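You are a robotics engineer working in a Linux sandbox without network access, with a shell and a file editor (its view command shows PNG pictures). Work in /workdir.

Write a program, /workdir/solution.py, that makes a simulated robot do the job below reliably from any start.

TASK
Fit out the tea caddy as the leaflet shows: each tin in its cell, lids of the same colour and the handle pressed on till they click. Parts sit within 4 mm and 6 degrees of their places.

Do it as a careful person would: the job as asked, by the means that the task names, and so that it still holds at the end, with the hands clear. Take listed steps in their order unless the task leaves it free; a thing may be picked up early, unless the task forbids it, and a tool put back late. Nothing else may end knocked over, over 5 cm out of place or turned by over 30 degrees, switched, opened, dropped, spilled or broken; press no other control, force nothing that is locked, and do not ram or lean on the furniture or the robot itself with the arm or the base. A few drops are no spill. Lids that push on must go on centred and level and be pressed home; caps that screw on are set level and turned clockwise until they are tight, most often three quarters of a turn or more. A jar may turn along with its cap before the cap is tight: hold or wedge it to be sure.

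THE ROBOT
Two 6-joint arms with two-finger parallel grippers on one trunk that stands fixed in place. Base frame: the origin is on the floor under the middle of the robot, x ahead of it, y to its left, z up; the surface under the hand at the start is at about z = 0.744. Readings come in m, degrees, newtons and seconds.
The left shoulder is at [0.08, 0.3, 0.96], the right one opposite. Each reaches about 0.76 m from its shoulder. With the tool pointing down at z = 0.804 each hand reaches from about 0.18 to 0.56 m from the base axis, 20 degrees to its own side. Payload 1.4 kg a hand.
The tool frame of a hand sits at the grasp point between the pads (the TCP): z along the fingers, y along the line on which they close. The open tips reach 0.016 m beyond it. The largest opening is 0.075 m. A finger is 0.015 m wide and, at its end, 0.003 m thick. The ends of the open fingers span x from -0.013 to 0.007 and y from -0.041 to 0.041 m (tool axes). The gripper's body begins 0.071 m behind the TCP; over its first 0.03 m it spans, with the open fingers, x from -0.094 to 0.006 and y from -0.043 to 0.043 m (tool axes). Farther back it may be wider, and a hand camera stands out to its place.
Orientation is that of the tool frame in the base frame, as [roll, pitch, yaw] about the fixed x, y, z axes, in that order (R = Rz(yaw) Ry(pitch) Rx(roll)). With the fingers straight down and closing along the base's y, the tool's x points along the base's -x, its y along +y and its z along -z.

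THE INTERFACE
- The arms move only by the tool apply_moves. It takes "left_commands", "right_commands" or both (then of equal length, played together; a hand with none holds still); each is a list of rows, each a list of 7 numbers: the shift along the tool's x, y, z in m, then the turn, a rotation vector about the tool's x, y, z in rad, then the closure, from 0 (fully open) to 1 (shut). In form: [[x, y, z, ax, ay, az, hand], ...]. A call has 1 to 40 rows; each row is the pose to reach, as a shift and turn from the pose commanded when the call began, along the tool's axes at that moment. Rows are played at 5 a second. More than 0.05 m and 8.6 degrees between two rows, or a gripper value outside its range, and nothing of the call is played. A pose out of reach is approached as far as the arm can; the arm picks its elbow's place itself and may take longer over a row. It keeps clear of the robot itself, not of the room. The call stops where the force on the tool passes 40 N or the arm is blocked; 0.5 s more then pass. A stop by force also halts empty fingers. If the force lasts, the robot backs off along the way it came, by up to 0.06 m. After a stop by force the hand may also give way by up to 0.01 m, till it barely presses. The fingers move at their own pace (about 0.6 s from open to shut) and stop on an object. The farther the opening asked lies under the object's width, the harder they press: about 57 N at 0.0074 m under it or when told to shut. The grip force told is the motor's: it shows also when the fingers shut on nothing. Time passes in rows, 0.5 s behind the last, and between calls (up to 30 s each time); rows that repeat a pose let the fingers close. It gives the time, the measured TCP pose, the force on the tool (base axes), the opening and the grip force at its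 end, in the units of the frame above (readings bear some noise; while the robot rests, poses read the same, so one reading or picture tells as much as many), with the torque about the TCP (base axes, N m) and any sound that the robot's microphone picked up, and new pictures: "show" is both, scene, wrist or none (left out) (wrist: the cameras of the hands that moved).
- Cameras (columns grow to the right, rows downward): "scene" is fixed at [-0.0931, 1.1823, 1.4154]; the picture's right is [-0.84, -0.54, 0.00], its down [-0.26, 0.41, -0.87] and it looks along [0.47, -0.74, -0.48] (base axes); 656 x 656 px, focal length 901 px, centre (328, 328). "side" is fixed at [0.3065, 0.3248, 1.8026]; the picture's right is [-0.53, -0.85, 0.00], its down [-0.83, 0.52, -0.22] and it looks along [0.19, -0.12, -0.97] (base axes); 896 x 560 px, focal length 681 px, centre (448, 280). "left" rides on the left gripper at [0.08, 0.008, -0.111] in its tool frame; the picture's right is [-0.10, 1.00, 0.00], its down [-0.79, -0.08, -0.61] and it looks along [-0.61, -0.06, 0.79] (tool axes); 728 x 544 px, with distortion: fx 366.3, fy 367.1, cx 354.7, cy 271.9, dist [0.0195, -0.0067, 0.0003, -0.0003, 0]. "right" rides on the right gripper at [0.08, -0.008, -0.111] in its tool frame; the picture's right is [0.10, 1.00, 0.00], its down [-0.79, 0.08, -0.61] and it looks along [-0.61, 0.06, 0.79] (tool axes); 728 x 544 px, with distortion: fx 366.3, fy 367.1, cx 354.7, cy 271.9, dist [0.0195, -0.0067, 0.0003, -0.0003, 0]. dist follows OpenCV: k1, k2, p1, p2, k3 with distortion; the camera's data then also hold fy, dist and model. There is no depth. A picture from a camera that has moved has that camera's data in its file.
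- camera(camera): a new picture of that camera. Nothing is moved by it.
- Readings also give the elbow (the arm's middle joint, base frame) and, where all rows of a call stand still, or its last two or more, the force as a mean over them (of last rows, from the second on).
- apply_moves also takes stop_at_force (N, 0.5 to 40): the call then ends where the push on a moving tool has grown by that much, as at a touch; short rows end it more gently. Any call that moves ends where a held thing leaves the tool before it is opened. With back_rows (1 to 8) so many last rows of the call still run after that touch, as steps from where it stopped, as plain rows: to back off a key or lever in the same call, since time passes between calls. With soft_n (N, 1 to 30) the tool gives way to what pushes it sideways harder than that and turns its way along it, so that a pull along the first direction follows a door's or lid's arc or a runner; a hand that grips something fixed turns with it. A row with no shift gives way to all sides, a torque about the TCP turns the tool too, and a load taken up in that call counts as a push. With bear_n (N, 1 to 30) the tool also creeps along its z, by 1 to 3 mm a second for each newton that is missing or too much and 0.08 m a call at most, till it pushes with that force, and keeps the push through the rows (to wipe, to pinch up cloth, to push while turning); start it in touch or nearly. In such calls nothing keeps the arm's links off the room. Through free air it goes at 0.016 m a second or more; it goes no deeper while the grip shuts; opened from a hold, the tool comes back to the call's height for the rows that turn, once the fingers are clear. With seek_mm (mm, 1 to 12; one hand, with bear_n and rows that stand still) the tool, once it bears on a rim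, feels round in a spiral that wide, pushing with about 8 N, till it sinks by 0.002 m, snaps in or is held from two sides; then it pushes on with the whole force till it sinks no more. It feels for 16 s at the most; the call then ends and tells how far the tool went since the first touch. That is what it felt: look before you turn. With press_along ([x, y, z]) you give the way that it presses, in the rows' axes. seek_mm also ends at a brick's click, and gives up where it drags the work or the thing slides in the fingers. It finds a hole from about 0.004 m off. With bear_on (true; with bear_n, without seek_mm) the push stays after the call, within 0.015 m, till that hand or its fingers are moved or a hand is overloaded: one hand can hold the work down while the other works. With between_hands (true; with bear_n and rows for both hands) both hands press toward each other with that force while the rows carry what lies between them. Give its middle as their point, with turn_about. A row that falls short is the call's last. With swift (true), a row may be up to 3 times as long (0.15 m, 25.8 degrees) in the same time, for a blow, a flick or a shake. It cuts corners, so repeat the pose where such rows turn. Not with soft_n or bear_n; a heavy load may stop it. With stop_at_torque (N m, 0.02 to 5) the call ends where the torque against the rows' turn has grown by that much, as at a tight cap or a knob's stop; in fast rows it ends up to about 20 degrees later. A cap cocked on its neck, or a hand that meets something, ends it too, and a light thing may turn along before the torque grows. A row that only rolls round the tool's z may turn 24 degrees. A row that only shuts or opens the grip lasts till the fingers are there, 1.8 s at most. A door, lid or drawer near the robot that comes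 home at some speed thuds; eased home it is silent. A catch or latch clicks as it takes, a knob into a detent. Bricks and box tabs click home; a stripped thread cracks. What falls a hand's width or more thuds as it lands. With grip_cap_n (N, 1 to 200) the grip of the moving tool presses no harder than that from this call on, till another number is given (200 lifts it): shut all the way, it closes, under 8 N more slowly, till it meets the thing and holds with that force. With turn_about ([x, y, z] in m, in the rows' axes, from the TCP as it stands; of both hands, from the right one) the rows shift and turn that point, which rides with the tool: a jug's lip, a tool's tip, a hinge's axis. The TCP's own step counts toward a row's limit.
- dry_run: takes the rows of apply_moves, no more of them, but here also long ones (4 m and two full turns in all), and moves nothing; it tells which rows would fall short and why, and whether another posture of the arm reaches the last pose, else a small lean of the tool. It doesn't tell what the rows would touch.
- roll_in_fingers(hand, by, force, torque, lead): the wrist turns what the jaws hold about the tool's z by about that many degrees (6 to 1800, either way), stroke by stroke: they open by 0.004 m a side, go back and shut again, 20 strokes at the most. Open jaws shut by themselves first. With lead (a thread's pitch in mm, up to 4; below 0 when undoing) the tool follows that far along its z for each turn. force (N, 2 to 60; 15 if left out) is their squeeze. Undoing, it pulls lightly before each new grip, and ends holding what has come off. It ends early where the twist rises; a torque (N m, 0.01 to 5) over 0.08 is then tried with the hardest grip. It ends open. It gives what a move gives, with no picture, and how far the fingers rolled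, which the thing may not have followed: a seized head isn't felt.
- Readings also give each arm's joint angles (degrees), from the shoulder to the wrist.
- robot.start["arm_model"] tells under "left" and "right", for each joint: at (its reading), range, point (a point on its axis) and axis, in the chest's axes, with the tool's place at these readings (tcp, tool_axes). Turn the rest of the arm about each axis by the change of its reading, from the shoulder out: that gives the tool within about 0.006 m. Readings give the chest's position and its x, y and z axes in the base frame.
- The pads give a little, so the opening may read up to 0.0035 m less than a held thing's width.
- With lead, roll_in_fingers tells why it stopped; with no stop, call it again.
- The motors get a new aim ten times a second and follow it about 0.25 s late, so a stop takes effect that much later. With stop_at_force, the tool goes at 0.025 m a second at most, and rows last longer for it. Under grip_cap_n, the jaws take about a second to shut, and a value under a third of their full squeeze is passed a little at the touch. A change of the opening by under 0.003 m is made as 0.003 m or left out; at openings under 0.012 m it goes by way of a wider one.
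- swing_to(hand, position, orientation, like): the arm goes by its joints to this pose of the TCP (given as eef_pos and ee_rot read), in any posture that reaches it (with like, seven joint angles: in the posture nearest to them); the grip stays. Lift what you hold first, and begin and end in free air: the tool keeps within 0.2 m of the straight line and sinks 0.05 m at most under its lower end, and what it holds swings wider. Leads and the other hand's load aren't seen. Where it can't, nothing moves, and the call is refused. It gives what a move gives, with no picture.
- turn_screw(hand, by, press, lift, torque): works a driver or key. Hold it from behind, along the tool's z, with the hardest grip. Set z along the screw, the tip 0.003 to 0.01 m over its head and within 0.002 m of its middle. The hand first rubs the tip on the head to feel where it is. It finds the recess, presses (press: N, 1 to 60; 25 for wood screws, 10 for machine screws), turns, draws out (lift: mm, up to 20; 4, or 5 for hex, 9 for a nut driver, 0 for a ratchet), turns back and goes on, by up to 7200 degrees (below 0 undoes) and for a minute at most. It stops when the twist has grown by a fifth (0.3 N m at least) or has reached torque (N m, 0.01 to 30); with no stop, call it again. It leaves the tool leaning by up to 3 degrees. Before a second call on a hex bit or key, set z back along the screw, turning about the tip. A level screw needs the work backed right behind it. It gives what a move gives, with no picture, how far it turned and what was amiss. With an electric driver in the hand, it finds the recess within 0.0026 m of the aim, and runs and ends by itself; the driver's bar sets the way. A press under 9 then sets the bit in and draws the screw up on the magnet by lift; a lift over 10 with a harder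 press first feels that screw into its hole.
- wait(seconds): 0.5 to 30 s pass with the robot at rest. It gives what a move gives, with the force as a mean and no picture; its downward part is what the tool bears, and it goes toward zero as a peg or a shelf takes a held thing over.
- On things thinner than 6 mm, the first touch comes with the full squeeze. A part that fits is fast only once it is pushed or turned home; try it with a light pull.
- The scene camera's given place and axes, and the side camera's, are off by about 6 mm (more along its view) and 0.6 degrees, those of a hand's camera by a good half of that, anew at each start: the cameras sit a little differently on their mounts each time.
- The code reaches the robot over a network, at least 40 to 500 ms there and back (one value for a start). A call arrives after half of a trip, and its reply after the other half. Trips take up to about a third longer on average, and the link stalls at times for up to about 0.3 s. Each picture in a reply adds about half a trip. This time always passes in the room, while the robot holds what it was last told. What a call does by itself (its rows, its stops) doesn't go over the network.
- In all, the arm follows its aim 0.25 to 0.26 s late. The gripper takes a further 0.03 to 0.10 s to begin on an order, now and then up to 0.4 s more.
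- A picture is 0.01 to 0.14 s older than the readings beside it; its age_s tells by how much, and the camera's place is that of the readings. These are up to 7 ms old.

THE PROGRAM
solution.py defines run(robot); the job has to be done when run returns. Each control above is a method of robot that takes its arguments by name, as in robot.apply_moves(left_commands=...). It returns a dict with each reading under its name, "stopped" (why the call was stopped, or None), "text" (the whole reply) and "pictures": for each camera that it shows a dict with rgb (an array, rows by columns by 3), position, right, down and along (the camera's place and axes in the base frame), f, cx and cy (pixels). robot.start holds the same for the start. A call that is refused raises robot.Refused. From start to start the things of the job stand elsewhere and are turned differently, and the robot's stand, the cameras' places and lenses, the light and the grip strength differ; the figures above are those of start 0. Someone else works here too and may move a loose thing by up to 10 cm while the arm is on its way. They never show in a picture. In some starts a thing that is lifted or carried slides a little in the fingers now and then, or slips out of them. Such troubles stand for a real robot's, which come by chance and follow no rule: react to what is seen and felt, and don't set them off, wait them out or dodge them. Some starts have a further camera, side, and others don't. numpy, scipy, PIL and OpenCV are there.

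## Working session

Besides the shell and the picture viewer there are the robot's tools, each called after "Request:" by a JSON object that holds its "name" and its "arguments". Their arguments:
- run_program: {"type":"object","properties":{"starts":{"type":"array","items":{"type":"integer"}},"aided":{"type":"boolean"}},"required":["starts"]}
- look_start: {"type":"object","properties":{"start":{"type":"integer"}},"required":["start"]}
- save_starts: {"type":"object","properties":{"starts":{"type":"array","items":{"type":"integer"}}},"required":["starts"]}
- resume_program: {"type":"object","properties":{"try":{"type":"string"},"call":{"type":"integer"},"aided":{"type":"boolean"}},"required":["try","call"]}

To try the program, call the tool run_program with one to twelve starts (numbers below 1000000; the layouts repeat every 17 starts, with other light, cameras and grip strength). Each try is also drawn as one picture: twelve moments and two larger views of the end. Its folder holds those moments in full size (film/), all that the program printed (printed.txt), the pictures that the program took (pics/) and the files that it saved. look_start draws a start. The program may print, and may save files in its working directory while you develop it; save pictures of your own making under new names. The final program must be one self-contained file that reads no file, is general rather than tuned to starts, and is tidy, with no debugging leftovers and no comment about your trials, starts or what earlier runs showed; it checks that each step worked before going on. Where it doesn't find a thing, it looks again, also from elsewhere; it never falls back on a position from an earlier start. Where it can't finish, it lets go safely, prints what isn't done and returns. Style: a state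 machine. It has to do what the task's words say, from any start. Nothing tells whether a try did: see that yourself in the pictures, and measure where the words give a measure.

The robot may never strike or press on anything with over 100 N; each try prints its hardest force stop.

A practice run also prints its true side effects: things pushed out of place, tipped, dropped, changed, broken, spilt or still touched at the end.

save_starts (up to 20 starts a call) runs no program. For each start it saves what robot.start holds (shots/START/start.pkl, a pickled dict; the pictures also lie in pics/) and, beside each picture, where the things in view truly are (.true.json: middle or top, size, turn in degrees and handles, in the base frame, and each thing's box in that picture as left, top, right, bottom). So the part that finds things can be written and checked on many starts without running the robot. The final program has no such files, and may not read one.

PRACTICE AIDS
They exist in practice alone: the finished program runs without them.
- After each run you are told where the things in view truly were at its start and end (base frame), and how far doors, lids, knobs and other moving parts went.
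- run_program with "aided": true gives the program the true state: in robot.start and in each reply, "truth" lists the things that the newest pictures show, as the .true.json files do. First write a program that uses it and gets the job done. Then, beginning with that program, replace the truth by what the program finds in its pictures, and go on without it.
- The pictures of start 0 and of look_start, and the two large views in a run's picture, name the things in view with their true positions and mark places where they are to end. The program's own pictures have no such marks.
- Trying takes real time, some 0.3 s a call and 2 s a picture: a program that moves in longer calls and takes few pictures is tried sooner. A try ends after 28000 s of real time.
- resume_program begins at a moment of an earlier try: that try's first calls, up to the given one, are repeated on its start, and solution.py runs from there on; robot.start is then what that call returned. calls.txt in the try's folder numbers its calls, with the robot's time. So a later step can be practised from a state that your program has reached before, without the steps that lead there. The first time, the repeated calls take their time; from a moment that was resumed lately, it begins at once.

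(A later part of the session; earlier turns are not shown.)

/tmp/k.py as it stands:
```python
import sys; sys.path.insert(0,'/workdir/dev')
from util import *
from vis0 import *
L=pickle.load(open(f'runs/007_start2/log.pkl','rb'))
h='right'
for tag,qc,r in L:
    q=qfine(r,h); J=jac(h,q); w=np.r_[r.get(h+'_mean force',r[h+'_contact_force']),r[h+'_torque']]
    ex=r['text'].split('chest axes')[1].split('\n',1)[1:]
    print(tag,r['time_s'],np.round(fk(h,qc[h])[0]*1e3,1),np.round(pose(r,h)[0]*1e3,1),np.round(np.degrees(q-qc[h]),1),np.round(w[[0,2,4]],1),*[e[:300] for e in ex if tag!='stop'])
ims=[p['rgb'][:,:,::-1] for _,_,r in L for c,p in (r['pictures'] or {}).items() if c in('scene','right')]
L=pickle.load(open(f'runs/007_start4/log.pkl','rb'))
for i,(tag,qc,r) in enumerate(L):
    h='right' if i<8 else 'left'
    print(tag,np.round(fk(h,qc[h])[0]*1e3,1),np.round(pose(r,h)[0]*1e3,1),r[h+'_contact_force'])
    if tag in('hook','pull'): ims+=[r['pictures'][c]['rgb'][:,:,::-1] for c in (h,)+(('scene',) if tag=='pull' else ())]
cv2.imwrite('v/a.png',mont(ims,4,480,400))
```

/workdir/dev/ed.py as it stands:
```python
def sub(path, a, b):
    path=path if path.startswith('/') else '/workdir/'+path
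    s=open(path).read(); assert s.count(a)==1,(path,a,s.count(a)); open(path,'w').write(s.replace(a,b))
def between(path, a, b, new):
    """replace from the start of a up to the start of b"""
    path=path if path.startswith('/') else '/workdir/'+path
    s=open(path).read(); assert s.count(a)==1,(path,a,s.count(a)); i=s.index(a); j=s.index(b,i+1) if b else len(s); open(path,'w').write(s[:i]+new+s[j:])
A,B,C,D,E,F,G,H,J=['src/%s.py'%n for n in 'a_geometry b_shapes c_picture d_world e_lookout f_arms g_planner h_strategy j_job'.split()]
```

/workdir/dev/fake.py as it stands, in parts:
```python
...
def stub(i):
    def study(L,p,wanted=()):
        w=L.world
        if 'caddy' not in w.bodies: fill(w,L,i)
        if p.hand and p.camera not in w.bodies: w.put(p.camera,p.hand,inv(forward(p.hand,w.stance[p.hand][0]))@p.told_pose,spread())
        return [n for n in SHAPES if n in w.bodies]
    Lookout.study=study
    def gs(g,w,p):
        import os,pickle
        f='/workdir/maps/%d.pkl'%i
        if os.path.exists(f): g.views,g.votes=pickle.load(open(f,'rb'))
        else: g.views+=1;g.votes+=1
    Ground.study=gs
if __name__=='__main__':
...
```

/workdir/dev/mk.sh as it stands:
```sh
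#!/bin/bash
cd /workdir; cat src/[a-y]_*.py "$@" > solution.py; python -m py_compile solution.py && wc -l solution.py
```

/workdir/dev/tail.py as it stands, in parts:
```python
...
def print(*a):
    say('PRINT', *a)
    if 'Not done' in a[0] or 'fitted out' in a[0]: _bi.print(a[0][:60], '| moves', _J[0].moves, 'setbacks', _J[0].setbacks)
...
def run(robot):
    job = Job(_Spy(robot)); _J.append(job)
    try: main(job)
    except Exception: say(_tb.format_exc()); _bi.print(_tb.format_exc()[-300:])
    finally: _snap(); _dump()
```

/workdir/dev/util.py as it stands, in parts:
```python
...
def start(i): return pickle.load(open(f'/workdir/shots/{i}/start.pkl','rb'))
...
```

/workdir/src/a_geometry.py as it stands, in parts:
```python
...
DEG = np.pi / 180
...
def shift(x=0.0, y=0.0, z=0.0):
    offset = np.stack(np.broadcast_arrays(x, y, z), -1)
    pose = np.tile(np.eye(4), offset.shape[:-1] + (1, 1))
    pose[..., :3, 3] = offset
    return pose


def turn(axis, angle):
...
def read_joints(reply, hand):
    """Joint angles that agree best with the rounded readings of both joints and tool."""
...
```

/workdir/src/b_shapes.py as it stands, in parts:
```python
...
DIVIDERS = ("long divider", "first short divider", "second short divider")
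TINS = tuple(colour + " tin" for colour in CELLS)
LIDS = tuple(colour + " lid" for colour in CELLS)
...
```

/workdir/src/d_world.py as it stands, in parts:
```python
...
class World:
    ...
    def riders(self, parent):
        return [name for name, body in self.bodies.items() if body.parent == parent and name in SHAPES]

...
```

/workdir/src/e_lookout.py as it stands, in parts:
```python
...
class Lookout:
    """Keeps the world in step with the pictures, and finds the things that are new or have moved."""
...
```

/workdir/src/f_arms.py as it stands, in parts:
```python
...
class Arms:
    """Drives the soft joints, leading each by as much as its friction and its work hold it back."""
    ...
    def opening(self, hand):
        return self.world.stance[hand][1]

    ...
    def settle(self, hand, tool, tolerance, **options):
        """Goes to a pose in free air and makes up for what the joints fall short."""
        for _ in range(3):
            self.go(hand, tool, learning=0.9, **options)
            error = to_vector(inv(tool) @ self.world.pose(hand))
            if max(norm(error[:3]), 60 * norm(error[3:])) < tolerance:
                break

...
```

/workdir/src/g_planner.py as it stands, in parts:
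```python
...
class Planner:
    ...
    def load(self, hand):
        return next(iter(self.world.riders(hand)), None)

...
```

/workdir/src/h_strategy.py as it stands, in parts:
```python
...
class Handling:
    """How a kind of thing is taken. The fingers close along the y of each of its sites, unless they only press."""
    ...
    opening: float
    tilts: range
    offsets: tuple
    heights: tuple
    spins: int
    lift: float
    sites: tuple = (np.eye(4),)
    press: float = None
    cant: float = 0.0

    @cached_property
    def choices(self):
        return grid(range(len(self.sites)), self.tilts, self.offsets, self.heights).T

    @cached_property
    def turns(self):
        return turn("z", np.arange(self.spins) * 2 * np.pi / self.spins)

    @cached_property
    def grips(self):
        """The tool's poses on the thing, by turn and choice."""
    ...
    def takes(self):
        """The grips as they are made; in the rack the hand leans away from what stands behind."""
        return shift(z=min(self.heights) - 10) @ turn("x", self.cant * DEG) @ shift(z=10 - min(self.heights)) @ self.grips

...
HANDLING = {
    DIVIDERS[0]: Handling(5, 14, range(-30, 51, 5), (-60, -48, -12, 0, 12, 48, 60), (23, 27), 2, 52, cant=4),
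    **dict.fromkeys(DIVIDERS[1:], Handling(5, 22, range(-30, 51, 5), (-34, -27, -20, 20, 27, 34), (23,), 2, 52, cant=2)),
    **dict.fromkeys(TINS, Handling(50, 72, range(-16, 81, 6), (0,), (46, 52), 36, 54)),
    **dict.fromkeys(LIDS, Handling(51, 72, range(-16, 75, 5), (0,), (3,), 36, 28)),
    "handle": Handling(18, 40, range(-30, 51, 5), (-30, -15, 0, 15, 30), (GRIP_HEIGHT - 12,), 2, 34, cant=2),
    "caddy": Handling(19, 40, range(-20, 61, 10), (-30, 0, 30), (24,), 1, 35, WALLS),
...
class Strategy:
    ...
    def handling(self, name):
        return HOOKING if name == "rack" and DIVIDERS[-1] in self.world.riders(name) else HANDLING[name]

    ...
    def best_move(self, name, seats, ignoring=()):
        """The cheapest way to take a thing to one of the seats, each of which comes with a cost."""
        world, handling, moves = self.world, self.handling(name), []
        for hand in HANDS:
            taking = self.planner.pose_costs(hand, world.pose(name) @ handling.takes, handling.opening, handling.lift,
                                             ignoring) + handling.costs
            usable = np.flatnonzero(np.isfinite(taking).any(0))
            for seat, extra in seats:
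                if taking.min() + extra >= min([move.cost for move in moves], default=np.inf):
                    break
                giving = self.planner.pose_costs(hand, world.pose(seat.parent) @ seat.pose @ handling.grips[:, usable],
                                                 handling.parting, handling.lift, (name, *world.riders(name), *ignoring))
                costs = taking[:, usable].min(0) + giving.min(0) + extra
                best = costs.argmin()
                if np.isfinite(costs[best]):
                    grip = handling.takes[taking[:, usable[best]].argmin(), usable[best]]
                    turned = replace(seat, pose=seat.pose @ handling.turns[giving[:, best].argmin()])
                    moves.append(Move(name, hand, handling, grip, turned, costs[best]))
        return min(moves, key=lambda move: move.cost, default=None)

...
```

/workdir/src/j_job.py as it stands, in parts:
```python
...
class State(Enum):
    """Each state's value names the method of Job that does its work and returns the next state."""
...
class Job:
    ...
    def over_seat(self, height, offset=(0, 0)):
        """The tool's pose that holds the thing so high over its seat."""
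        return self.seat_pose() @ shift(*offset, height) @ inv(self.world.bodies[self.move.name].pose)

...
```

View /workdir/v/a.png

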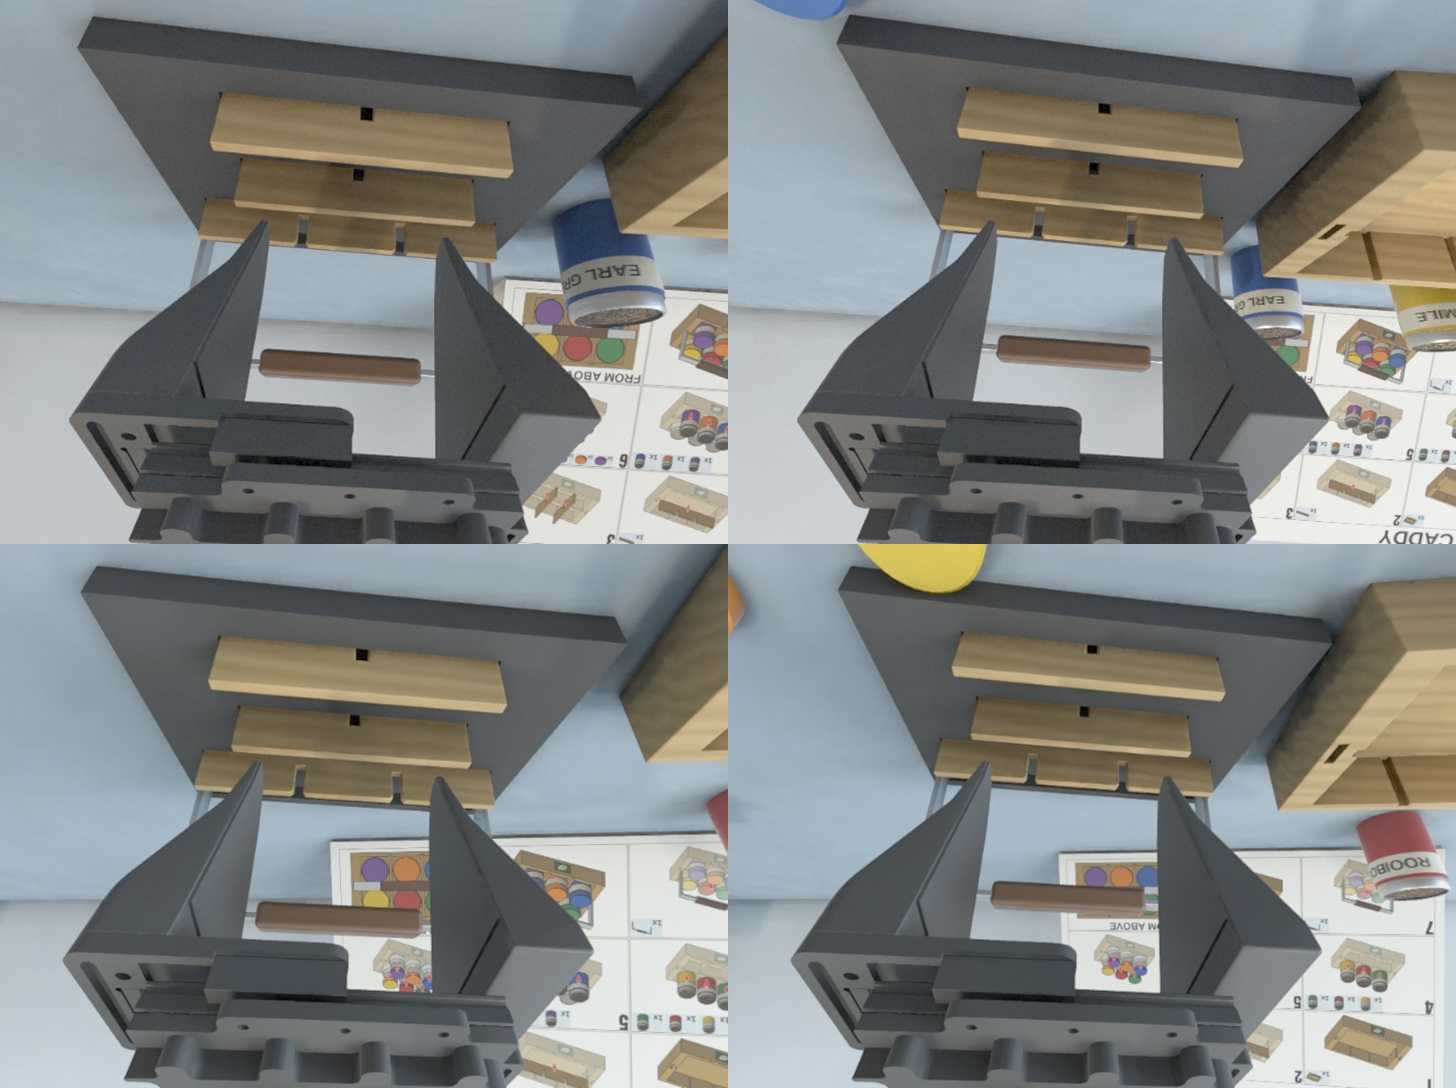

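```bash
cd /workdir/dev; python - <<'EOF'
from ed import *
sub(H,'''    cant: float = 0.0
''','''    dodge: tuple = (0, 0)
''')
between(H,'''        """The grips as they are made;''','''
    @cached_property
    def costs''','''        """The grips as they are made: in the rack, the hand shifts and leans away from what stands behind."""
        return shift(y=-self.dodge[0]) @ turn("x", self.dodge[1] * DEG) @ self.grips
''')
sub(H,"Handling(5, 14, range(-30, 51, 5), (-60, -48, -12, 0, 12, 48, 60), (23, 27), 2, 52, cant=4)","Handling(5, 24, range(-30, 51, 5), (-60, -48, -12, 0, 12, 48, 60), (22,), 2, 52, dodge=(3.5, 6))")
sub(H,"52, cant=2))","52, dodge=(0, 3)))")
sub(H,"34, cant=2)","34, dodge=(-2, 3))")
EOF
cd ..; export OMP_NUM_THREADS=1; timeout 500 python dev/plan.py 0 9 2 11 14 15 18 20 22 23 27 29 33
```

```text
0 43s [bL r1 d341] [gL l1 d518] [yL l9 d250] [rack r30 d230] lD:l35(6) fSD:l10 sSD:l15 yT:l32 rT:l10 gT:l2 pT:l14 oT:l20 bT:l44 yL:l19 rL:l1 gL:l1 pL:l1 oL:l29 bL:l1 h:l20 [rack r45 d200]
9 32s [gL r1 d150] [caddy l10 d72] [rack r20 d80] lD:r35(6) fSD:r40 sSD:r25 gT:l38 rT:l32 yT:l20 bT:l2 oT:l4 pT:l44 gL:l1 rL:l1 yL:l19 bL:r34 oL:l11 pL:l24 h:r40 [rack r15 d80]
2 46s [oT l10 d139] [caddy r40 d152] [bL r1 d245] [oL r24 d212] [yL r24 d69] [rack r45 d220] lD:r35(6) fSD:r15 sSD:r30 yT:l20 rT:l38 gT:l2 pT:l26 oT:l10 bT:l2 yL:r34 pL:l29 rL:l4 oL:r19 gL:r11 bL:r1 h:r35 [rack r50 d220]
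11 incomplete truth
14 50s [bT l26 d89] [bL l29 d259] [pT l10 d140] [caddy l50 d244] lD:r35(6) fSD:r35 sSD:r20 gT:l26 rT:l32 yT:l38 bT:l14 oT:l50 pT:l16 gL:l39 rL:l29 yL:r24 bL:l1 oL:r49(6) pL:r9 h:r35
15 23s lD:l35(6) fSD:l15 sSD:l10 gT:l26 rT:l2 yT:l2 bT:l4 oT:l20 pT:l20 gL:l6 rL:l1 oL:l1 yL:l1 pL:l1 FAIL-bL h:l45
18 28s [gL r1 d106] [caddy r20 d80] lD:r35(6) fSD:r6 sSD:r3 rT:l26 yT:l50 FAIL-gT bT:l20 oT:l62 pT:r38 gL:r19 bL:l34 rL:l29 oL:r4 yL:r1 pL:l6 h:r15
20 27s [pL l1 d77] [caddy l30 d190] [rack r20 d30] lD:r35(6) fSD:r3 sSD:r3 yT:l2 rT:l32 gT:l2 pT:l20 oT:l38 bT:l2 pL:l6 yL:r11 oL:r1 rL:l1 bL:r1 gL:r6 h:l50
22 42s [gL r1 d93] [yL r1 d101] [rack r20 d70] lD:l35(6) fSD:l25 sSD:l20 yT:l2 rT:l26 gT:l2 pT:l4 oT:l20 bT:l38 yL:l24 rL:l1 gL:l1 pL:l1 oL:r29 bL:l1 h:r50 [rack r20 d70]
23 27s [rack r20 d20] lD:r35(7) fSD:r20 sSD:r15 gT:l20 rT:l26 yT:l32 bT:l2 oT:l32 pT:l32 gL:l19 rL:r24 yL:r16 oL:r4 pL:r1 FAIL-bL h:r35
27 11s lD:r35(6) fSD:r45 sSD:r30 gT:l20 rT:l44 yT:l32 bT:r50 oT:l32 pT:l10 gL:l24 rL:l24 yL:r24 bL:r49(5) oL:l6 pL:l1 h:r40
29 16s lD:r35(6) fSD:r35 sSD:r20 yT:l2 rT:l2 gT:l2 pT:l2 oT:l20 bT:l20 yL:l1 rL:l1 gL:l1 pL:l1 oL:l1 bL:r29 h:l50
33 15s [caddy r20 d40] lD:r35(6) fSD:r15 sSD:r25 yT:l2 rT:l2 gT:l26 pT:l50 oT:r50 bT:l56(5) pL:l19 oL:r24 bL:r1 yL:r44(6) rL:l1 gL:r1 h:r20
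```

```bash
cd /workdir/dev; python - <<'EOF'
from ed import *
sub(H,'''        world, handling, moves = self.world, self.handling(name), []
''','''        world, handling, moves = self.world, self.handling(name), []
        dodged = set(world.riders("rack")) - {name} if name in world.riders("rack") else ()
''')
sub(H,'''                                             ignoring) + handling.costs''','''                                             (*dodged, *ignoring)) + handling.costs''')
sub('dev/fake.py','''    Lookout.study=study
''','''    Lookout.study=study
    pr=Job.press
    def press(j):
        r=pr(j);j.arms.settle(j.move.hand,j.over_seat(0),.3);return r
    Job.press=press
    Arms.push=lambda *a:None
''')
EOF
cat > x2.py <<'EOF'
def main(job):
    key = round(job.robot.start['left_eef_pos'][0] * 1e4), round(job.robot.start['right_eef_pos'][1] * 1e4)
    if key in KEYS_A: job.todo = [*DIVIDERS, 'handle']
    else: job.todo = [*TINS[:2], *LIDS[:2], 'handle']
    def recover():
        m = job.move
        if job.setbacks > 5: return State.FINISH
        if m and m.name in job.todo and job.planner.load(m.hand) and job.arms.opening(m.hand) > 2: return State.FINISH
        if m and job.arms.closure[m.hand] == 1: return State.RELEASE
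        if m and m.name in job.todo and job.world.bodies[m.name].parent not in ('table', 'rack'): job.todo.remove(m.name)
        return State.CHOOSE
    job.recover = recover
    job.run()
EOF
cat > keys.py <<'EOF'
import sys; sys.path.insert(0,'/workdir/dev')
import util
print(sys.argv[1],'=',[(round(util.start(i)['left_eef_pos'][0]*1e4),round(util.start(i)['right_eef_pos'][1]*1e4)) for i in map(int,sys.argv[2:])])
EOF
cd ..; export OMP_NUM_THREADS=1; python dev/keys.py KEYS_A 29 27 33 9 > /tmp/k.py; cat /tmp/k.py; dev/mk.sh dev/tail.py /tmp/k.py dev/x2.py; (timeout 200 python dev/fake.py 9 &  timeout 200 python dev/fake.py 20; wait)
```

```text
KEYS_A = [(3082, -4045), (3029, -1088), (2978, -1150), (2816, -4115)]
1965 solution.py
The caddy is fitted out. | moves 7 setbacks 0
[8 15] == MOVE rack right -> table cost 0.9 tilt 20 from [ 5 | moves 7 setbacks 0
The caddy is fitted out. | moves 11 setbacks 0
[8 15] == MOVE blue lid right -> table cost 4.8 tilt 1 from  | moves 11 setbacks 0
```

Request:
{"name": "run_program", "arguments": {"starts": [29,27,33,9,15,23,22], "aided": true}}

```text
start 29: the program ran to its end; ended at 346 s after 175 calls; force stops 0; side effects: none; picture: runs/015_start29/film.png
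truly, at the start (base frame, m): tea caddy middle [0.437, 0.13, 0.756], turned -81.0 degrees; long divider middle [0.564, -0.134, 0.758], turned -65.0 degrees; short divider middle [0.491, -0.168, 0.758], turned -65.0 degrees; short divider middle [0.528, -0.151, 0.758], turned -65.0 degrees; green tea tin middle [0.336, 0.377, 0.77], turned -107.0 degrees; red tea tin middle [0.423, 0.342, 0.77], turned 16.0 degrees; yellow tea tin middle [0.352, 0.295, 0.77], turned 161.0 degrees; blue tea tin middle [0.593, 0.174, 0.77], turned -87.0 degrees; orange tea tin middle [0.253, 0.318, 0.77], turned 62.0 degrees; purple tea tin middle [0.527, 0.31, 0.77], turned 166.0 degrees; green tin lid middle [0.319, 0.039, 0.741], turned 116.0 degrees; red tin lid middle [0.229, 0.217, 0.741], turned -133.0 degrees; yellow tin lid middle [0.287, 0.131, 0.741], turned -61.0 degrees; blue tin lid middle [0.344, -0.231, 0.741], turned -12.0 degrees; orange tin lid middle [0.386, -0.083, 0.741], turned -163.0 degrees; purple tin lid middle [0.287, -0.105, 0.741], turned 180.0 degrees
truly, at the end (base frame, m): tea caddy middle [0.468, 0.122, 0.756], turned -83.0 degrees; long divider middle [0.468, 0.122, 0.759], turned 97.0 degrees; short divider middle [0.467, 0.16, 0.781], turned 9.0 degrees; short divider middle [0.471, 0.092, 0.759], turned 7.0 degrees; green tea tin middle [0.336, 0.377, 0.77], turned -107.0 degrees; red tea tin middle [0.423, 0.342, 0.77], turned 16.0 degrees; yellow tea tin middle [0.352, 0.295, 0.77], turned 161.0 degrees; blue tea tin middle [0.593, 0.174, 0.77], turned -87.0 degrees; orange tea tin middle [0.253, 0.318, 0.77], turned 62.0 degrees; purple tea tin middle [0.527, 0.31, 0.77], turned 166.0 degrees; green tin lid middle [0.319, 0.039, 0.741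], turned 116.0 degrees; red tin lid middle [0.229, 0.217, 0.741], turned -133.0 degrees; yellow tin lid middle [0.287, 0.131, 0.741], turned -61.0 degrees; blue tin lid middle [0.344, -0.231, 0.741], turned -12.0 degrees; orange tin lid middle [0.386, -0.083, 0.741], turned -163.0 degrees; purple tin lid middle [0.287, -0.105, 0.741], turned 180.0 degrees
Not done: handle | moves 4 setbacks 6

start 27: the program ran to its end; ended at 256 s after 104 calls; force stops 0; side effects: caddy cross0 is still touched; picture: runs/015_start27/film.png
truly, at the start (base frame, m): tea caddy middle [0.528, 0.063, 0.754], turned -105.0 degrees; long divider middle [0.509, -0.202, 0.756], turned -101.0 degrees; short divider middle [0.43, -0.186, 0.756], turned -101.0 degrees; short divider middle [0.47, -0.194, 0.756], turned -101.0 degrees; green tea tin middle [0.431, 0.468, 0.767], turned 131.0 degrees; red tea tin middle [0.692, 0.175, 0.767], turned 7.0 degrees; yellow tea tin middle [0.483, 0.326, 0.767], turned 153.0 degrees; blue tea tin middle [0.655, 0.018, 0.767], turned 108.0 degrees; orange tea tin middle [0.62, 0.415, 0.767], turned 3.0 degrees; purple tea tin middle [0.41, 0.147, 0.767], turned 46.0 degrees; green tin lid middle [0.378, -0.039, 0.739], turned 5.0 degrees; red tin lid middle [0.307, 0.146, 0.739], turned 164.0 degrees; yellow tin lid middle [0.379, -0.348, 0.739], turned -146.0 degrees; blue tin lid middle [0.731, -0.193, 0.739], turned -36.0 degrees; orange tin lid middle [0.276, -0.165, 0.739], turned -81.0 degrees; purple tin lid middle [0.393, 0.328, 0.739], turned -61.0 degrees
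truly, at the end (base frame, m): tea caddy middle [0.539, 0.068, 0.754], turned -106.0 degrees; long divider middle [0.566, 0.067, 0.76], turned -107.0 degrees; short divider middle [0.253, -0.361, 0.962], turned 161.0 degrees; short divider middle [0.548, 0.095, 0.782], turned 162.0 degrees; green tea tin middle [0.431, 0.468, 0.767], turned 131.0 degrees; red tea tin middle [0.692, 0.175, 0.767], turned 7.0 degrees; yellow tea tin middle [0.483, 0.326, 0.767], turned 153.0 degrees; blue tea tin middle [0.655, 0.018, 0.767], turned 108.0 degrees; orange tea tin middle [0.62, 0.415, 0.767], turned 3.0 degrees; purple tea tin middle [0.41, 0.147, 0.767], turned 46.0 degrees; green tin lid middle [0.378, -0.039, 0.739], turned 5.0 degrees; red tin lid middle [0.307, 0.146, 0.739], turned 164.0 degrees; yellow tin lid middle [0.379, -0.348, 0.739], turned -146.0 degrees; blue tin lid middle [0.731, -0.193, 0.739], turned -36.0 degrees; orange tin lid middle [0.276, -0.165, 0.739], turned -81.0 degrees; purple tin lid middle [0.393, 0.328, 0.739], turned -61.0 degrees
Not done: second short divider, handle | moves 3 setbacks 3

start 33: the program ran to its end; ended at 606 s after 348 calls; force stops 0; side effects: none; picture: runs/015_start33/film.png
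truly, at the start (base frame, m): tea caddy middle [0.529, 0.007, 0.754], turned 89.0 degrees; long divider middle [0.507, -0.235, 0.756], turned -100.0 degrees; short divider middle [0.429, -0.221, 0.756], turned -100.0 degrees; short divider middle [0.468, -0.228, 0.756], turned -100.0 degrees; green tea tin middle [0.632, 0.293, 0.767], turned -26.0 degrees; red tea tin middle [0.442, 0.346, 0.767], turned 94.0 degrees; yellow tea tin middle [0.459, 0.265, 0.767], turned -13.0 degrees; blue tea tin middle [0.758, 0.318, 0.767], turned -97.0 degrees; orange tea tin middle [0.659, 0.008, 0.767], turned -160.0 degrees; purple tea tin middle [0.718, 0.12, 0.767], turned -73.0 degrees; green tin lid middle [0.367, -0.124, 0.739], turned 75.0 degrees; red tin lid middle [0.466, 0.177, 0.739], turned 157.0 degrees; yellow tin lid middle [0.665, -0.11, 0.739], turned 134.0 degrees; blue tin lid middle [0.317, -0.224, 0.739], turned 169.0 degrees; orange tin lid middle [0.389, -0.385, 0.739], turned -58.0 degrees; purple tin lid middle [0.409, 0.094, 0.739], turned 13.0 degrees
truly, at the end (base frame, m): tea caddy middle [0.534, 0.008, 0.754], turned 88.0 degrees; long divider middle [0.534, 0.008, 0.757], turned -92.0 degrees; short divider middle [0.528, -0.022, 0.779], turned 177.0 degrees; short divider middle [0.535, 0.037, 0.757], turned 178.0 degrees; green tea tin middle [0.632, 0.293, 0.767], turned -26.0 degrees; red tea tin middle [0.442, 0.346, 0.767], turned 94.0 degrees; yellow tea tin middle [0.459, 0.265, 0.767], turned -13.0 degrees; blue tea tin middle [0.758, 0.318, 0.767], turned -97.0 degrees; orange tea tin middle [0.659, 0.008, 0.767], turned -160.0 degrees; purple tea tin middle [0.718, 0.12, 0.767], turned -73.0 degrees; green tin lid middle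 [0.367, -0.124, 0.739], turned 75.0 degrees; red tin lid middle [0.466, 0.177, 0.739], turned 157.0 degrees; yellow tin lid middle [0.665, -0.11, 0.739], turned 134.0 degrees; blue tin lid middle [0.317, -0.224, 0.739], turned 169.0 degrees; orange tin lid middle [0.389, -0.385, 0.739], turned -58.0 degrees; purple tin lid middle [0.409, 0.094, 0.739], turned 13.0 degrees
Not done: handle | moves 7 setbacks 6

start 9: the program ran to its end; ended at 635 s after 282 calls; force stops 0; side effects: caddy handle is still touched; picture: runs/015_start9/film.png
truly, at the start (base frame, m): tea caddy middle [0.532, 0.142, 0.768], turned -85.0 degrees; long divider middle [0.615, -0.157, 0.77], turned -94.0 degrees; short divider middle [0.535, -0.152, 0.77], turned -94.0 degrees; short divider middle [0.575, -0.155, 0.77], turned -94.0 degrees; green tea tin middle [0.657, 0.455, 0.782], turned 79.0 degrees; red tea tin middle [0.642, 0.352, 0.782], turned -136.0 degrees; yellow tea tin middle [0.397, 0.436, 0.782], turned -161.0 degrees; blue tea tin middle [0.461, 0.336, 0.782], turned -121.0 degrees; orange tea tin middle [0.362, 0.212, 0.782], turned -99.0 degrees; purple tea tin middle [0.706, 0.245, 0.782], turned 144.0 degrees; green tin lid middle [0.473, -0.024, 0.753], turned -21.0 degrees; red tin lid middle [0.381, 0.341, 0.753], turned -87.0 degrees; yellow tin lid middle [0.39, -0.049, 0.753], turned -98.0 degrees; blue tin lid middle [0.401, -0.21, 0.753], turned -92.0 degrees; orange tin lid middle [0.381, -0.13, 0.753], turned -61.0 degrees; purple tin lid middle [0.394, 0.092, 0.753], turned -21.0 degrees
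truly, at the end (base frame, m): tea caddy middle [0.526, 0.24, 0.768], turned -88.0 degrees; long divider middle [0.526, 0.24, 0.771], turned -88.0 degrees; short divider middle [0.527, 0.21, 0.771], turned 2.0 degrees; short divider middle [0.523, 0.27, 0.792], turned 0.0 degrees; green tea tin middle [0.657, 0.455, 0.782], turned 79.0 degrees; red tea tin middle [0.642, 0.352, 0.782], turned -136.0 degrees; yellow tea tin middle [0.397, 0.436, 0.782], turned -161.0 degrees; blue tea tin middle [0.455, 0.367, 0.782], turned -126.0 degrees; orange tea tin middle [0.362, 0.212, 0.782], turned -99.0 degrees; purple tea tin middle [0.706, 0.245, 0.782], turned 144.0 degrees; green tin lid middle [0.32, 0.039, 0.753], turned -174.0 degrees; red tin lid middle [0.381, 0.341, 0.753], turned -87.0 degrees; yellow tin lid middle [0.334, 0.14, 0.753], turned 172.0 degrees; blue tin lid middle [0.42, 0.019, 0.753], turned -51.0 degrees; orange tin lid middle [0.55, 0.371, 0.753], turned -12.0 degrees; purple tin lid middle [0.394, 0.092, 0.753], turned -21.0 degrees
Not done: handle | moves 11 setbacks 5

start 15: the program ran to its end; ended at 41 s after 22 calls; force stops 0; side effects: none; picture: runs/015_start15/film.png
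truly, at the start (base frame, m): tea caddy middle [0.497, 0.373, 0.765], turned -166.0 degrees; long divider middle [0.56, 0.047, 0.767], turned -82.0 degrees; short divider middle [0.481, 0.035, 0.767], turned -82.0 degrees; short divider middle [0.521, 0.041, 0.767], turned -82.0 degrees; green tea tin middle [0.549, 0.588, 0.779], turned 95.0 degrees; red tea tin middle [0.4, 0.49, 0.779], turned -101.0 degrees; yellow tea tin middle [0.387, 0.573, 0.779], turned 119.0 degrees; blue tea tin middle [0.332, 0.36, 0.779], turned 70.0 degrees; orange tea tin middle [0.224, 0.401, 0.779], turned 72.0 degrees; purple tea tin middle [0.283, 0.537, 0.779], turned 71.0 degrees; green tin lid middle [0.429, 0.22, 0.75], turned -84.0 degrees; red tin lid middle [0.207, 0.497, 0.75], turned -156.0 degrees; yellow tin lid middle [0.408, -0.087, 0.75], turned 102.0 degrees; blue tin lid middle [0.655, 0.142, 0.75], turned 21.0 degrees; orange tin lid middle [0.326, -0.012, 0.75], turned 89.0 degrees; purple tin lid middle [0.351, 0.112, 0.75], turned 144.0 degrees
truly, at the end (base frame, m): tea caddy middle [0.497, 0.373, 0.765], turned -166.0 degrees; long divider middle [0.56, 0.047, 0.767], turned -82.0 degrees; short divider middle [0.481, 0.035, 0.767], turned -82.0 degrees; short divider middle [0.521, 0.041, 0.767], turned -82.0 degrees; green tea tin middle [0.549, 0.588, 0.779], turned 95.0 degrees; red tea tin middle [0.4, 0.49, 0.779], turned -101.0 degrees; yellow tea tin middle [0.387, 0.573, 0.779], turned 119.0 degrees; blue tea tin middle [0.332, 0.36, 0.779], turned 70.0 degrees; orange tea tin middle [0.224, 0.401, 0.779], turned 72.0 degrees; purple tea tin middle [0.283, 0.537, 0.779], turned 71.0 degrees; green tin lid middle [0.429, 0.22, 0.75], turned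 -84.0 degrees; red tin lid middle [0.207, 0.497, 0.75], turned -156.0 degrees; yellow tin lid middle [0.408, -0.087, 0.75], turned 102.0 degrees; blue tin lid middle [0.655, 0.142, 0.75], turned 21.0 degrees; orange tin lid middle [0.326, -0.012, 0.75], turned 89.0 degrees; purple tin lid middle [0.351, 0.112, 0.75], turned 144.0 degrees
Not done: green tin, red tin, green lid, red lid, handle | moves 0 setbacks 6

start 23: the program ran to its end; ended at 620 s after 259 calls; force stops 0; side effects: none; picture: runs/015_start23/film.png
truly, at the start (base frame, m): tea caddy middle [0.503, -0.001, 0.754], turned -92.0 degrees; long divider middle [0.559, -0.288, 0.756], turned -86.0 degrees; short divider middle [0.479, -0.293, 0.756], turned -86.0 degrees; short divider middle [0.519, -0.29, 0.756], turned -86.0 degrees; green tea tin middle [0.336, 0.335, 0.768], turned 132.0 degrees; red tea tin middle [0.518, 0.18, 0.768], turned -149.0 degrees; yellow tea tin middle [0.426, 0.212, 0.768], turned -85.0 degrees; blue tea tin middle [0.512, 0.381, 0.768], turned -80.0 degrees; orange tea tin middle [0.623, 0.277, 0.768], turned 144.0 degrees; purple tea tin middle [0.61, 0.184, 0.768], turned 125.0 degrees; green tin lid middle [0.37, -0.05, 0.739], turned 148.0 degrees; red tin lid middle [0.333, 0.059, 0.739], turned -41.0 degrees; yellow tin lid middle [0.395, -0.206, 0.739], turned 73.0 degrees; blue tin lid middle [0.735, -0.266, 0.739], turned 31.0 degrees; orange tin lid middle [0.309, -0.255, 0.739], turned -91.0 degrees; purple tin lid middle [0.307, -0.163, 0.739], turned 63.0 degrees
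truly, at the end (base frame, m): tea caddy middle [0.503, -0.001, 0.754], turned -92.0 degrees; long divider middle [0.533, -0.288, 0.756], turned -86.0 degrees; short divider middle [0.452, -0.294, 0.756], turned -86.0 degrees; short divider middle [0.493, -0.291, 0.756], turned -86.0 degrees; green tea tin middle [0.533, 0.057, 0.774], turned 29.0 degrees; red tea tin middle [0.534, -0.003, 0.774], turned 171.0 degrees; yellow tea tin middle [0.426, 0.212, 0.768], turned -85.0 degrees; blue tea tin middle [0.512, 0.381, 0.768], turned -80.0 degrees; orange tea tin middle [0.623, 0.277, 0.768], turned 144.0 degrees; purple tea tin middle [0.61, 0.184, 0.768], turned 125.0 degrees; green tin lid middle [0.533, 0.057, 0.807], turned 3.0 degrees; red tin lid middle [0.534, -0.003, 0.807], turned -43.0 degrees; yellow tin lid middle [0.351, -0.338, 0.739], turned 42.0 degrees; blue tin lid middle [0.735, -0.266, 0.739], turned 31.0 degrees; orange tin lid middle [0.309, -0.255, 0.739], turned -91.0 degrees; purple tin lid middle [0.307, -0.163, 0.739], turned 63.0 degrees
The caddy is fitted out. | moves 8 setbacks 1

start 22: the program ran to its end; ended at 584 s after 258 calls; force stops 0; side effects: none; picture: runs/015_start22/film.png
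truly, at the start (base frame, m): tea caddy middle [0.465, 0.143, 0.758], turned -78.0 degrees; long divider middle [0.607, -0.085, 0.76], turned -88.0 degrees; short divider middle [0.527, -0.088, 0.76], turned -88.0 degrees; short divider middle [0.567, -0.087, 0.76], turned -88.0 degrees; green tea tin middle [0.281, 0.463, 0.771], turned -79.0 degrees; red tea tin middle [0.626, 0.22, 0.771], turned -108.0 degrees; yellow tea tin middle [0.508, 0.325, 0.771], turned 66.0 degrees; blue tea tin middle [0.635, 0.434, 0.771], turned -120.0 degrees; orange tea tin middle [0.353, 0.302, 0.771], turned 52.0 degrees; purple tea tin middle [0.519, 0.489, 0.771], turned -115.0 degrees; green tin lid middle [0.423, -0.032, 0.743], turned -137.0 degrees; red tin lid middle [0.219, 0.238, 0.743], turned -95.0 degrees; yellow tin lid middle [0.439, -0.172, 0.743], turned 114.0 degrees; blue tin lid middle [0.317, -0.013, 0.743], turned -158.0 degrees; orange tin lid middle [0.459, -0.28, 0.743], turned -19.0 degrees; purple tin lid middle [0.315, 0.174, 0.743], turned -156.0 degrees
truly, at the end (base frame, m): tea caddy middle [0.342, 0.124, 0.758], turned -55.0 degrees; long divider middle [0.597, -0.088, 0.76], turned -88.0 degrees; short divider middle [0.517, -0.092, 0.76], turned -88.0 degrees; short divider middle [0.558, -0.09, 0.76], turned -88.0 degrees; green tea tin middle [0.332, 0.189, 0.777], turned -154.0 degrees; red tea tin middle [0.366, 0.141, 0.777], turned -83.0 degrees; yellow tea tin middle [0.508, 0.325, 0.771], turned 66.0 degrees; blue tea tin middle [0.635, 0.434, 0.771], turned -120.0 degrees; orange tea tin middle [0.353, 0.302, 0.771], turned 52.0 degrees; purple tea tin middle [0.519, 0.489, 0.771], turned -115.0 degrees; green tin lid middle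 [0.332, 0.189, 0.811], turned -23.0 degrees; red tin lid middle [0.366, 0.141, 0.811], turned -150.0 degrees; yellow tin lid middle [0.332, -0.16, 0.743], turned 135.0 degrees; blue tin lid middle [0.317, -0.013, 0.743], turned -158.0 degrees; orange tin lid middle [0.459, -0.28, 0.743], turned -19.0 degrees; purple tin lid middle [0.421, 0.368, 0.743], turned -46.0 degrees
The caddy is fitted out. | moves 13 setbacks 1
```

```bash
cd /workdir; cat > dev/lg.sh <<'EOF'
#!/bin/bash
# lg.sh run from to : compact log between call numbers
awk -v a=$2 -v b=$3 '{n=substr($1,2)+0; if (n>=a && n<=b) print}' /workdir/runs/$1/log.txt | sed -E 's/^\[([0-9]+) [0-9]+\]/\1/; s/ +/ /g; s/\[ /[/g; s/ \]/]/g; s/-0\.([] ])/0\1/g; s/\.([] ])/\1/g; s/([[ -])0\./\1./g' | cut -c1-${4:-170}
EOF
chmod +x dev/lg.sh; dev/lg.sh 015_start29 9 92
```

```text
11 look r ra loD 4 
11 GRIP
12 go err [2.9 -3.5 4.2] [.7 .3 -.4] 
13 go err [-1.6 2.7 1] [-.2 -.2 .6] 
14 go err [.3 .4 -.9] [0 -.1 -.1] 
15 go err [.5 .3 -.6] [-.3 .2 -.1] 
16 fingers 0 4.30 59.30
16 CARRY
17 go err [.9 -1.2 .9] [0 0 -.2] 
20 look r ca loD 9 [-4.6 .6 47.8 -4.7 -3.4 46.4] lean [.4 -1]
20 ENTER
21 go err [1 -1.1 -1.6] [0 -.1 .3] [-1.8 -.6 47.6 -1.8 -1.4 47.7] lean [-.1 -.1]
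22 go err [4.3 1.8 3.1] [-.3 .7 .3] [-1.8 2.1 39 -1.8 2.1 36.7] lean [.7 -.5]
23 go err [1.2 -.6 2] [.1 .1 -.1] [.3 -.6 40.8 .3 -.7 40.5] lean [.1 .1]
24 go err [-2.5 -.9 -1.9] [.2 -.2 -.2] [.8 -1.1 45.7 .8 -1 46.3] lean [-.2 .3]
25 look r ca loD 9 [.4 -.7 45.5 .4 -.6 45.3] lean [0 .2]
26 go err [-1.4 -.2 -1.4] [0 .1 0] [.1 -.2 43.7 .1 -.2 43.3] lean [.1 .1]
27 go err [-1.6 -.2 -1.8] [-.1 -.2 .1] [.2 -.2 43.7 .2 -.1 44.2] lean [-.2 -.1]
28 go err [3.6 .9 4] [.1 -.2 -.1] [-.2 .8 35.8 -.2 .9 36.5] lean [-.2 .2]
29 look r ca loD 8 [-.2 .1 36.2 -.2 0 36.7] lean [-.2 .3]
30 go err [-3.4 -.2 -3.2] [.1 -.3 -.2] [.7 -.4 34.3 .7 -.2 35] lean [-.3 .2]
30 PRESS
31 go err [-1.7 -.2 -2.2] [.3 -.2 -.2] [0 -.4 -.6 0 -.4 .1] lean [-.2 .4]
31 RELEASE
32 push [0 0 0] felt [-.7, -1.7, -1.1] [.3 -.8 -.1 .3 -.8 .7] lean [-.3 .4]
33 fingers 13 12.90 .10
34 go err [-.1 .1 -.1] [-.4 .3 .3] [.3 -.8 -.1 .3 -.8 .7] lean [-.3 .4]
34 CHECK
35 look r ca loD 7 [1.2 3.5 -2.2 1.2 3.3 -.9] lean [-.4 -5.6]
35 PRINT CHECK: the long divider isn't home
35 == MOVE first short divider right -> caddy cost 1.5 tilt 25 from [528 -151] to [441 101]
35 REACH
37 look r 2 
37 PRINT REACH: the first short divider isn't where it was
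37 SEARCH
38 look r 2 
39 look r 2 
41 look l ca 10 
42 look l ca 10 
43 look r ra fiSD 5 
43 == MOVE first short divider right -> caddy cost 1.5 tilt 25 from [525 -152] to [440 101]
43 REACH
45 look r ra fiSD 4 
45 GRIP
46 go err [-1.2 1.5 -1.3] [-.6 .2 .4] 
47 go err [-.1 -1 .8] [.3 -.2 .4] 
48 go err [.3 -.3 .6] [.2 -.1 .4] 
49 fingers 0 4.10 59.20
49 CARRY
50 go err [.3 1 .4] [-.1 0 -.6] 
52 look r ca ra fiSD 6 [-2.6 -.2 53.1 -2.6 0 51.7] lean [.7 -.2]
52 ENTER
53 go err [.7 .7 3.7] [-.1 .1 0] [.9 .8 43.4 .9 .8 43.2] lean [.1 -.1]
54 go err [-1.7 1.3 -.1] [0 -.2 0] [1.7 1.3 43.8 1.7 1.3 44.2] lean [-.2 0]
55 go err [-2.7 1.4 -2.3] [-.2 -.3 .1] [1.7 1.5 46 1.7 1.5 46.7] lean [-.3 -.2]
56 go err [4.6 -1 3.5] [0 .5 -.1] [-3 -1.1 38.1 -3 -.9 37.2] lean [.5 .1]
57 look r ca ra fiSD 5 [-3.8 -1.9 38.2 -3.8 -1.8 37.2] lean [.5 .3]
58 go err [1.6 -.6 .5] [.2 .1 0] [-1.3 -.7 40.5 -1.3 -.8 40.2] lean [.1 .2]
59 go err [-1.3 1.3 -.1] [-.1 -.2 0] [1.2 1.3 42 1.2 1.4 42.3] lean [-.2 0]
60 go err [-1.6 .4 -1.2] [-.2 -.1 .1] [1 .6 43.2 1 .5 43.4] lean [-.1 -.2]
61 look r ca ra 4 [.5 -.1 43 .5 -.2 42.9] lean [0 -.1]
62 go err [2.9 -1.4 1.1] [.3 .3 -.2] [-2.4 -1.6 38.4 -2.4 -1.5 37.7] lean [.3 .3]
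63 go err [.2 .2 -.2] [0 0 -.1] [-.3 .1 40.6 -.3 .2 40.6] lean [0 .1]
64 go err [.5 -.3 .1] [-.1 .3 .1] [-.6 -.2 40.4 -.6 -.2 39.8] lean [.3 -.2]
65 look r ca ra fiSD 5 [-.5 -.3 40.5 -.5 -.3 40.5] lean [0 -.2]
66 go err [-.3 -.1 .1] [-.2 -.1 .1] [.4 0 40.5 .4 0 40.8] lean [-.1 -.2]
67 go err [.5 .3 .2] [-.1 -.2 0] [-.3 .3 40 -.3 .4 40.4] lean [-.2 -.1]
68 go err [.4 .3 .1] [0 .1 0] [-.4 .2 40.4 -.4 .3 40.1] lean [.1 0]
69 look r ca ra 4 [-.9 -1 40.4 -.9 -1.1 39.8] lean [.3 .2]
70 go err [-2.2 0 -3.8] [-.3 -.3 .2] [.6 .3 44.7 .6 .2 45.3] lean [-.3 -.4]
71 go err [-1.7 1 -3.5] [-.2 -.4 0] [.3 1.1 44.1 .3 1.2 44.9] lean [-.4 -.2]
72 go err [2 .2 2.5] [.3 .2 -.2] [-1 0 37.5 -1 .1 37.1] lean [.2 .3]
73 look r ca ra fiSD 5 [-1.8 -.4 37.6 -1.8 -.3 36.9] lean [.4 .4]
74 go err [-.1 .3 .3] [0 -.1 0] [.3 .3 29.8 .3 .4 29.9] lean [-.1 0]
74 PRESS
75 go err [-2.4 1 -3.5] [-.1 0 0] [.7 1.1 1.2 .7 1.2 1.2] lean [0 -.1]
75 RELEASE
76 push [0 0 0] felt [-4.7, -5.5, -.3] [1.6 1.8 1.7 1.6 1.9 1.9] lean [-.1 -.2]
77 fingers 13 12.90 .10
78 go err [-.6 -.5 1.3] [-.1 -.2 -.2] [1.6 1.8 1.7 1.6 1.9 1.9] lean [-.1 -.2]
78 CHECK
79 look r ca ra fiSD 7 [2.7 3.7 -1.4 2.6 3.4 2.2] lean [-1.7 -4.8]
79 PRINT CHECK: the first short divider isn't home
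79 == MOVE second short divider left -> caddy cost 1.8 tilt 35 from [486 -171] to [431 160]
79 REACH
82 look l seSD 2 
82 GRIP
83 go err [4.8 2.1 2.1] [-.2 .4 -.5] 
84 go err [-4.4 1.1 -1.8] [-.1 -.5 .2] 
85 go err [-.1 .4 1] [-.1 -.2 .1] 
86 go err [5.2 -1.8 2.3] [.2 1 -.3] 
87 go err [3.7 -.6 2.2] [.1 .6 -.2] 
88 go err [-.9 .4 -.7] [-.1 0 .1] 
89 fingers 0 4.10 58.90
89 CARRY
90 go err [1.8 -.7 -1] [.2 .3 0] 
92 look l ca ra seSD 8 [.5 -1.8 53.9 .5 -2.4 53.8] lean [.1 .2]
92 ENTER
```

```bash
cd /workdir; cat > /tmp/a.py <<'EOF'
import sys; sys.path.insert(0,'/workdir/dev')
from lib import *
L=pickle.load(open('runs/015_start29/log.pkl','rb'));h='right'
q0=None
for e in L[51:75]:
    q=read_joints(e['r'],h)/DEG;c=e['cmd'][h]/DEG
    if q0 is not None: print(e['n'],len(e['kw'].get(h+'_commands',[])),'dc',' '.join('%5.2f'%v for v in c-c0),'| dq',' '.join('%5.2f'%v for v in q-q0),'| lag',' '.join('%5.2f'%v for v in c-q))
    q0,c0=q,c
EOF
python /tmp/a.py
```

```text
52 1 dc  0.00  0.00  0.00  0.00  0.00  0.00 | dq -0.01  0.00 -0.01 -0.12  0.00  0.03 | lag  0.25  1.99 -0.23 -0.17 -0.55 -0.95
53 5 dc  0.27  0.32  1.08 -1.96  2.31  0.79 | dq  0.05  0.97  0.42 -1.55  0.66  0.01 | lag  0.47  1.34  0.42 -0.59  1.10 -0.17
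54 5 dc  0.04 -4.04  0.80 -0.47  0.10  0.01 | dq  0.08 -0.14  0.01 -0.17  0.24 -0.00 | lag  0.43 -2.56  1.21 -0.89  0.96 -0.16
55 5 dc -1.13 -0.31  0.54 -0.25 -1.99 -0.00 | dq -0.35 -0.40  0.26 -0.08 -0.22 -0.00 | lag -0.35 -2.47  1.49 -1.06 -0.80 -0.16
56 5 dc -0.04  4.01  0.50 -0.18 -0.06 -0.00 | dq  0.01  0.09  1.75 -0.86 -0.31 -0.01 | lag -0.40  1.45  0.24 -0.37 -0.55 -0.15
57 1 dc  0.00  0.00  0.00  0.00  0.00  0.00 | dq  0.01  0.01 -0.01 -0.01 -0.00  0.00 | lag -0.41  1.45  0.25 -0.37 -0.55 -0.15
58 5 dc -0.08  0.29 -2.62  1.62  1.79 -0.90 | dq -0.04  0.18 -0.86  0.48  0.33 -0.04 | lag -0.45  1.55 -1.51  0.78  0.92 -1.01
59 5 dc -0.05  0.09 -0.37  0.09 -1.72 -0.05 | dq  0.01  0.41 -1.11  0.37 -0.14 -0.05 | lag -0.50  1.23 -0.77  0.50 -0.67 -1.01
60 5 dc -0.05 -4.13  2.41 -1.34 -0.09  0.82 | dq -0.12 -0.50  0.53 -0.25 -0.21  0.01 | lag -0.43 -2.39  1.11 -0.59 -0.55 -0.19
61 1 dc  0.00  0.00  0.00  0.00  0.00  0.00 | dq  0.00  0.00  0.00  0.00  0.00  0.00 | lag -0.43 -2.39  1.11 -0.59 -0.55 -0.19
62 5 dc  1.30  3.84  0.38 -0.43  1.71  0.01 | dq  0.49  0.05  1.02 -0.43  0.27 -0.01 | lag  0.38  1.40  0.47 -0.59  0.89 -0.18
63 5 dc -1.23  0.13 -2.04  1.27 -1.65 -0.01 | dq -0.33  0.15 -0.68  0.26 -0.06  0.04 | lag -0.52  1.38 -0.90  0.42 -0.69 -0.23
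64 5 dc -0.07 -1.89  1.52 -1.19 -0.12  0.04 | dq -0.17 -0.14  0.17 -0.11 -0.45 -0.01 | lag -0.42 -0.37  0.46 -0.66 -0.36 -0.18
65 1 dc  0.00  0.00  0.00  0.00  0.00  0.00 | dq  0.01 -0.05  0.14 -0.19  0.05  0.04 | lag -0.43 -0.31  0.32 -0.47 -0.41 -0.22
66 5 dc  1.22  2.21 -2.07  1.56  1.57  0.03 | dq  0.33  0.25 -0.34  0.20  0.20 -0.06 | lag  0.46  1.65 -1.42  0.89  0.96 -0.13
67 5 dc  0.07  0.23 -0.47  0.45  0.06 -0.06 | dq  0.14  0.02  0.09 -0.01  0.11 -0.01 | lag  0.39  1.86 -1.98  1.36  0.91 -0.18
68 5 dc -1.24  0.21 -0.54  0.46 -1.51 -0.01 | dq -0.40  0.39 -0.90  0.88 -0.28  0.04 | lag -0.45  1.68 -1.62  0.94 -0.32 -0.23
69 1 dc  0.00  0.00  0.00  0.00  0.00  0.00 | dq -0.05  0.00 -0.01 -0.01  0.00 -0.03 | lag -0.40  1.67 -1.61  0.95 -0.33 -0.20
70 5 dc  1.21 -4.30  2.36 -2.17  1.48  0.02 | dq  0.29 -0.94  0.70 -0.63  0.07  0.01 | lag  0.52 -1.68  0.05 -0.59  1.09 -0.20
71 5 dc  0.11  4.17 -2.14  1.82  0.16  0.01 | dq  0.23  0.27 -0.24  0.18  0.29  0.01 | lag  0.40  2.22 -1.85  1.05  0.95 -0.19
72 5 dc -1.32  0.47 -0.18  0.09 -1.57  0.01 | dq -0.36  0.99 -0.44  0.26 -0.09 -0.01 | lag -0.56  1.70 -1.59  0.87 -0.53 -0.17
73 1 dc  0.00  0.00  0.00  0.00  0.00  0.00 | dq  0.00  0.00  0.00  0.00  0.00  0.00 | lag -0.56  1.70 -1.59  0.87 -0.53 -0.17
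74 8 dc -0.11  0.25  3.15 -3.74 -0.11 -0.01 | dq -0.09  0.26  1.42 -2.09 -0.10 -0.01 | lag -0.57  1.69  0.15 -0.78 -0.54 -0.18
```

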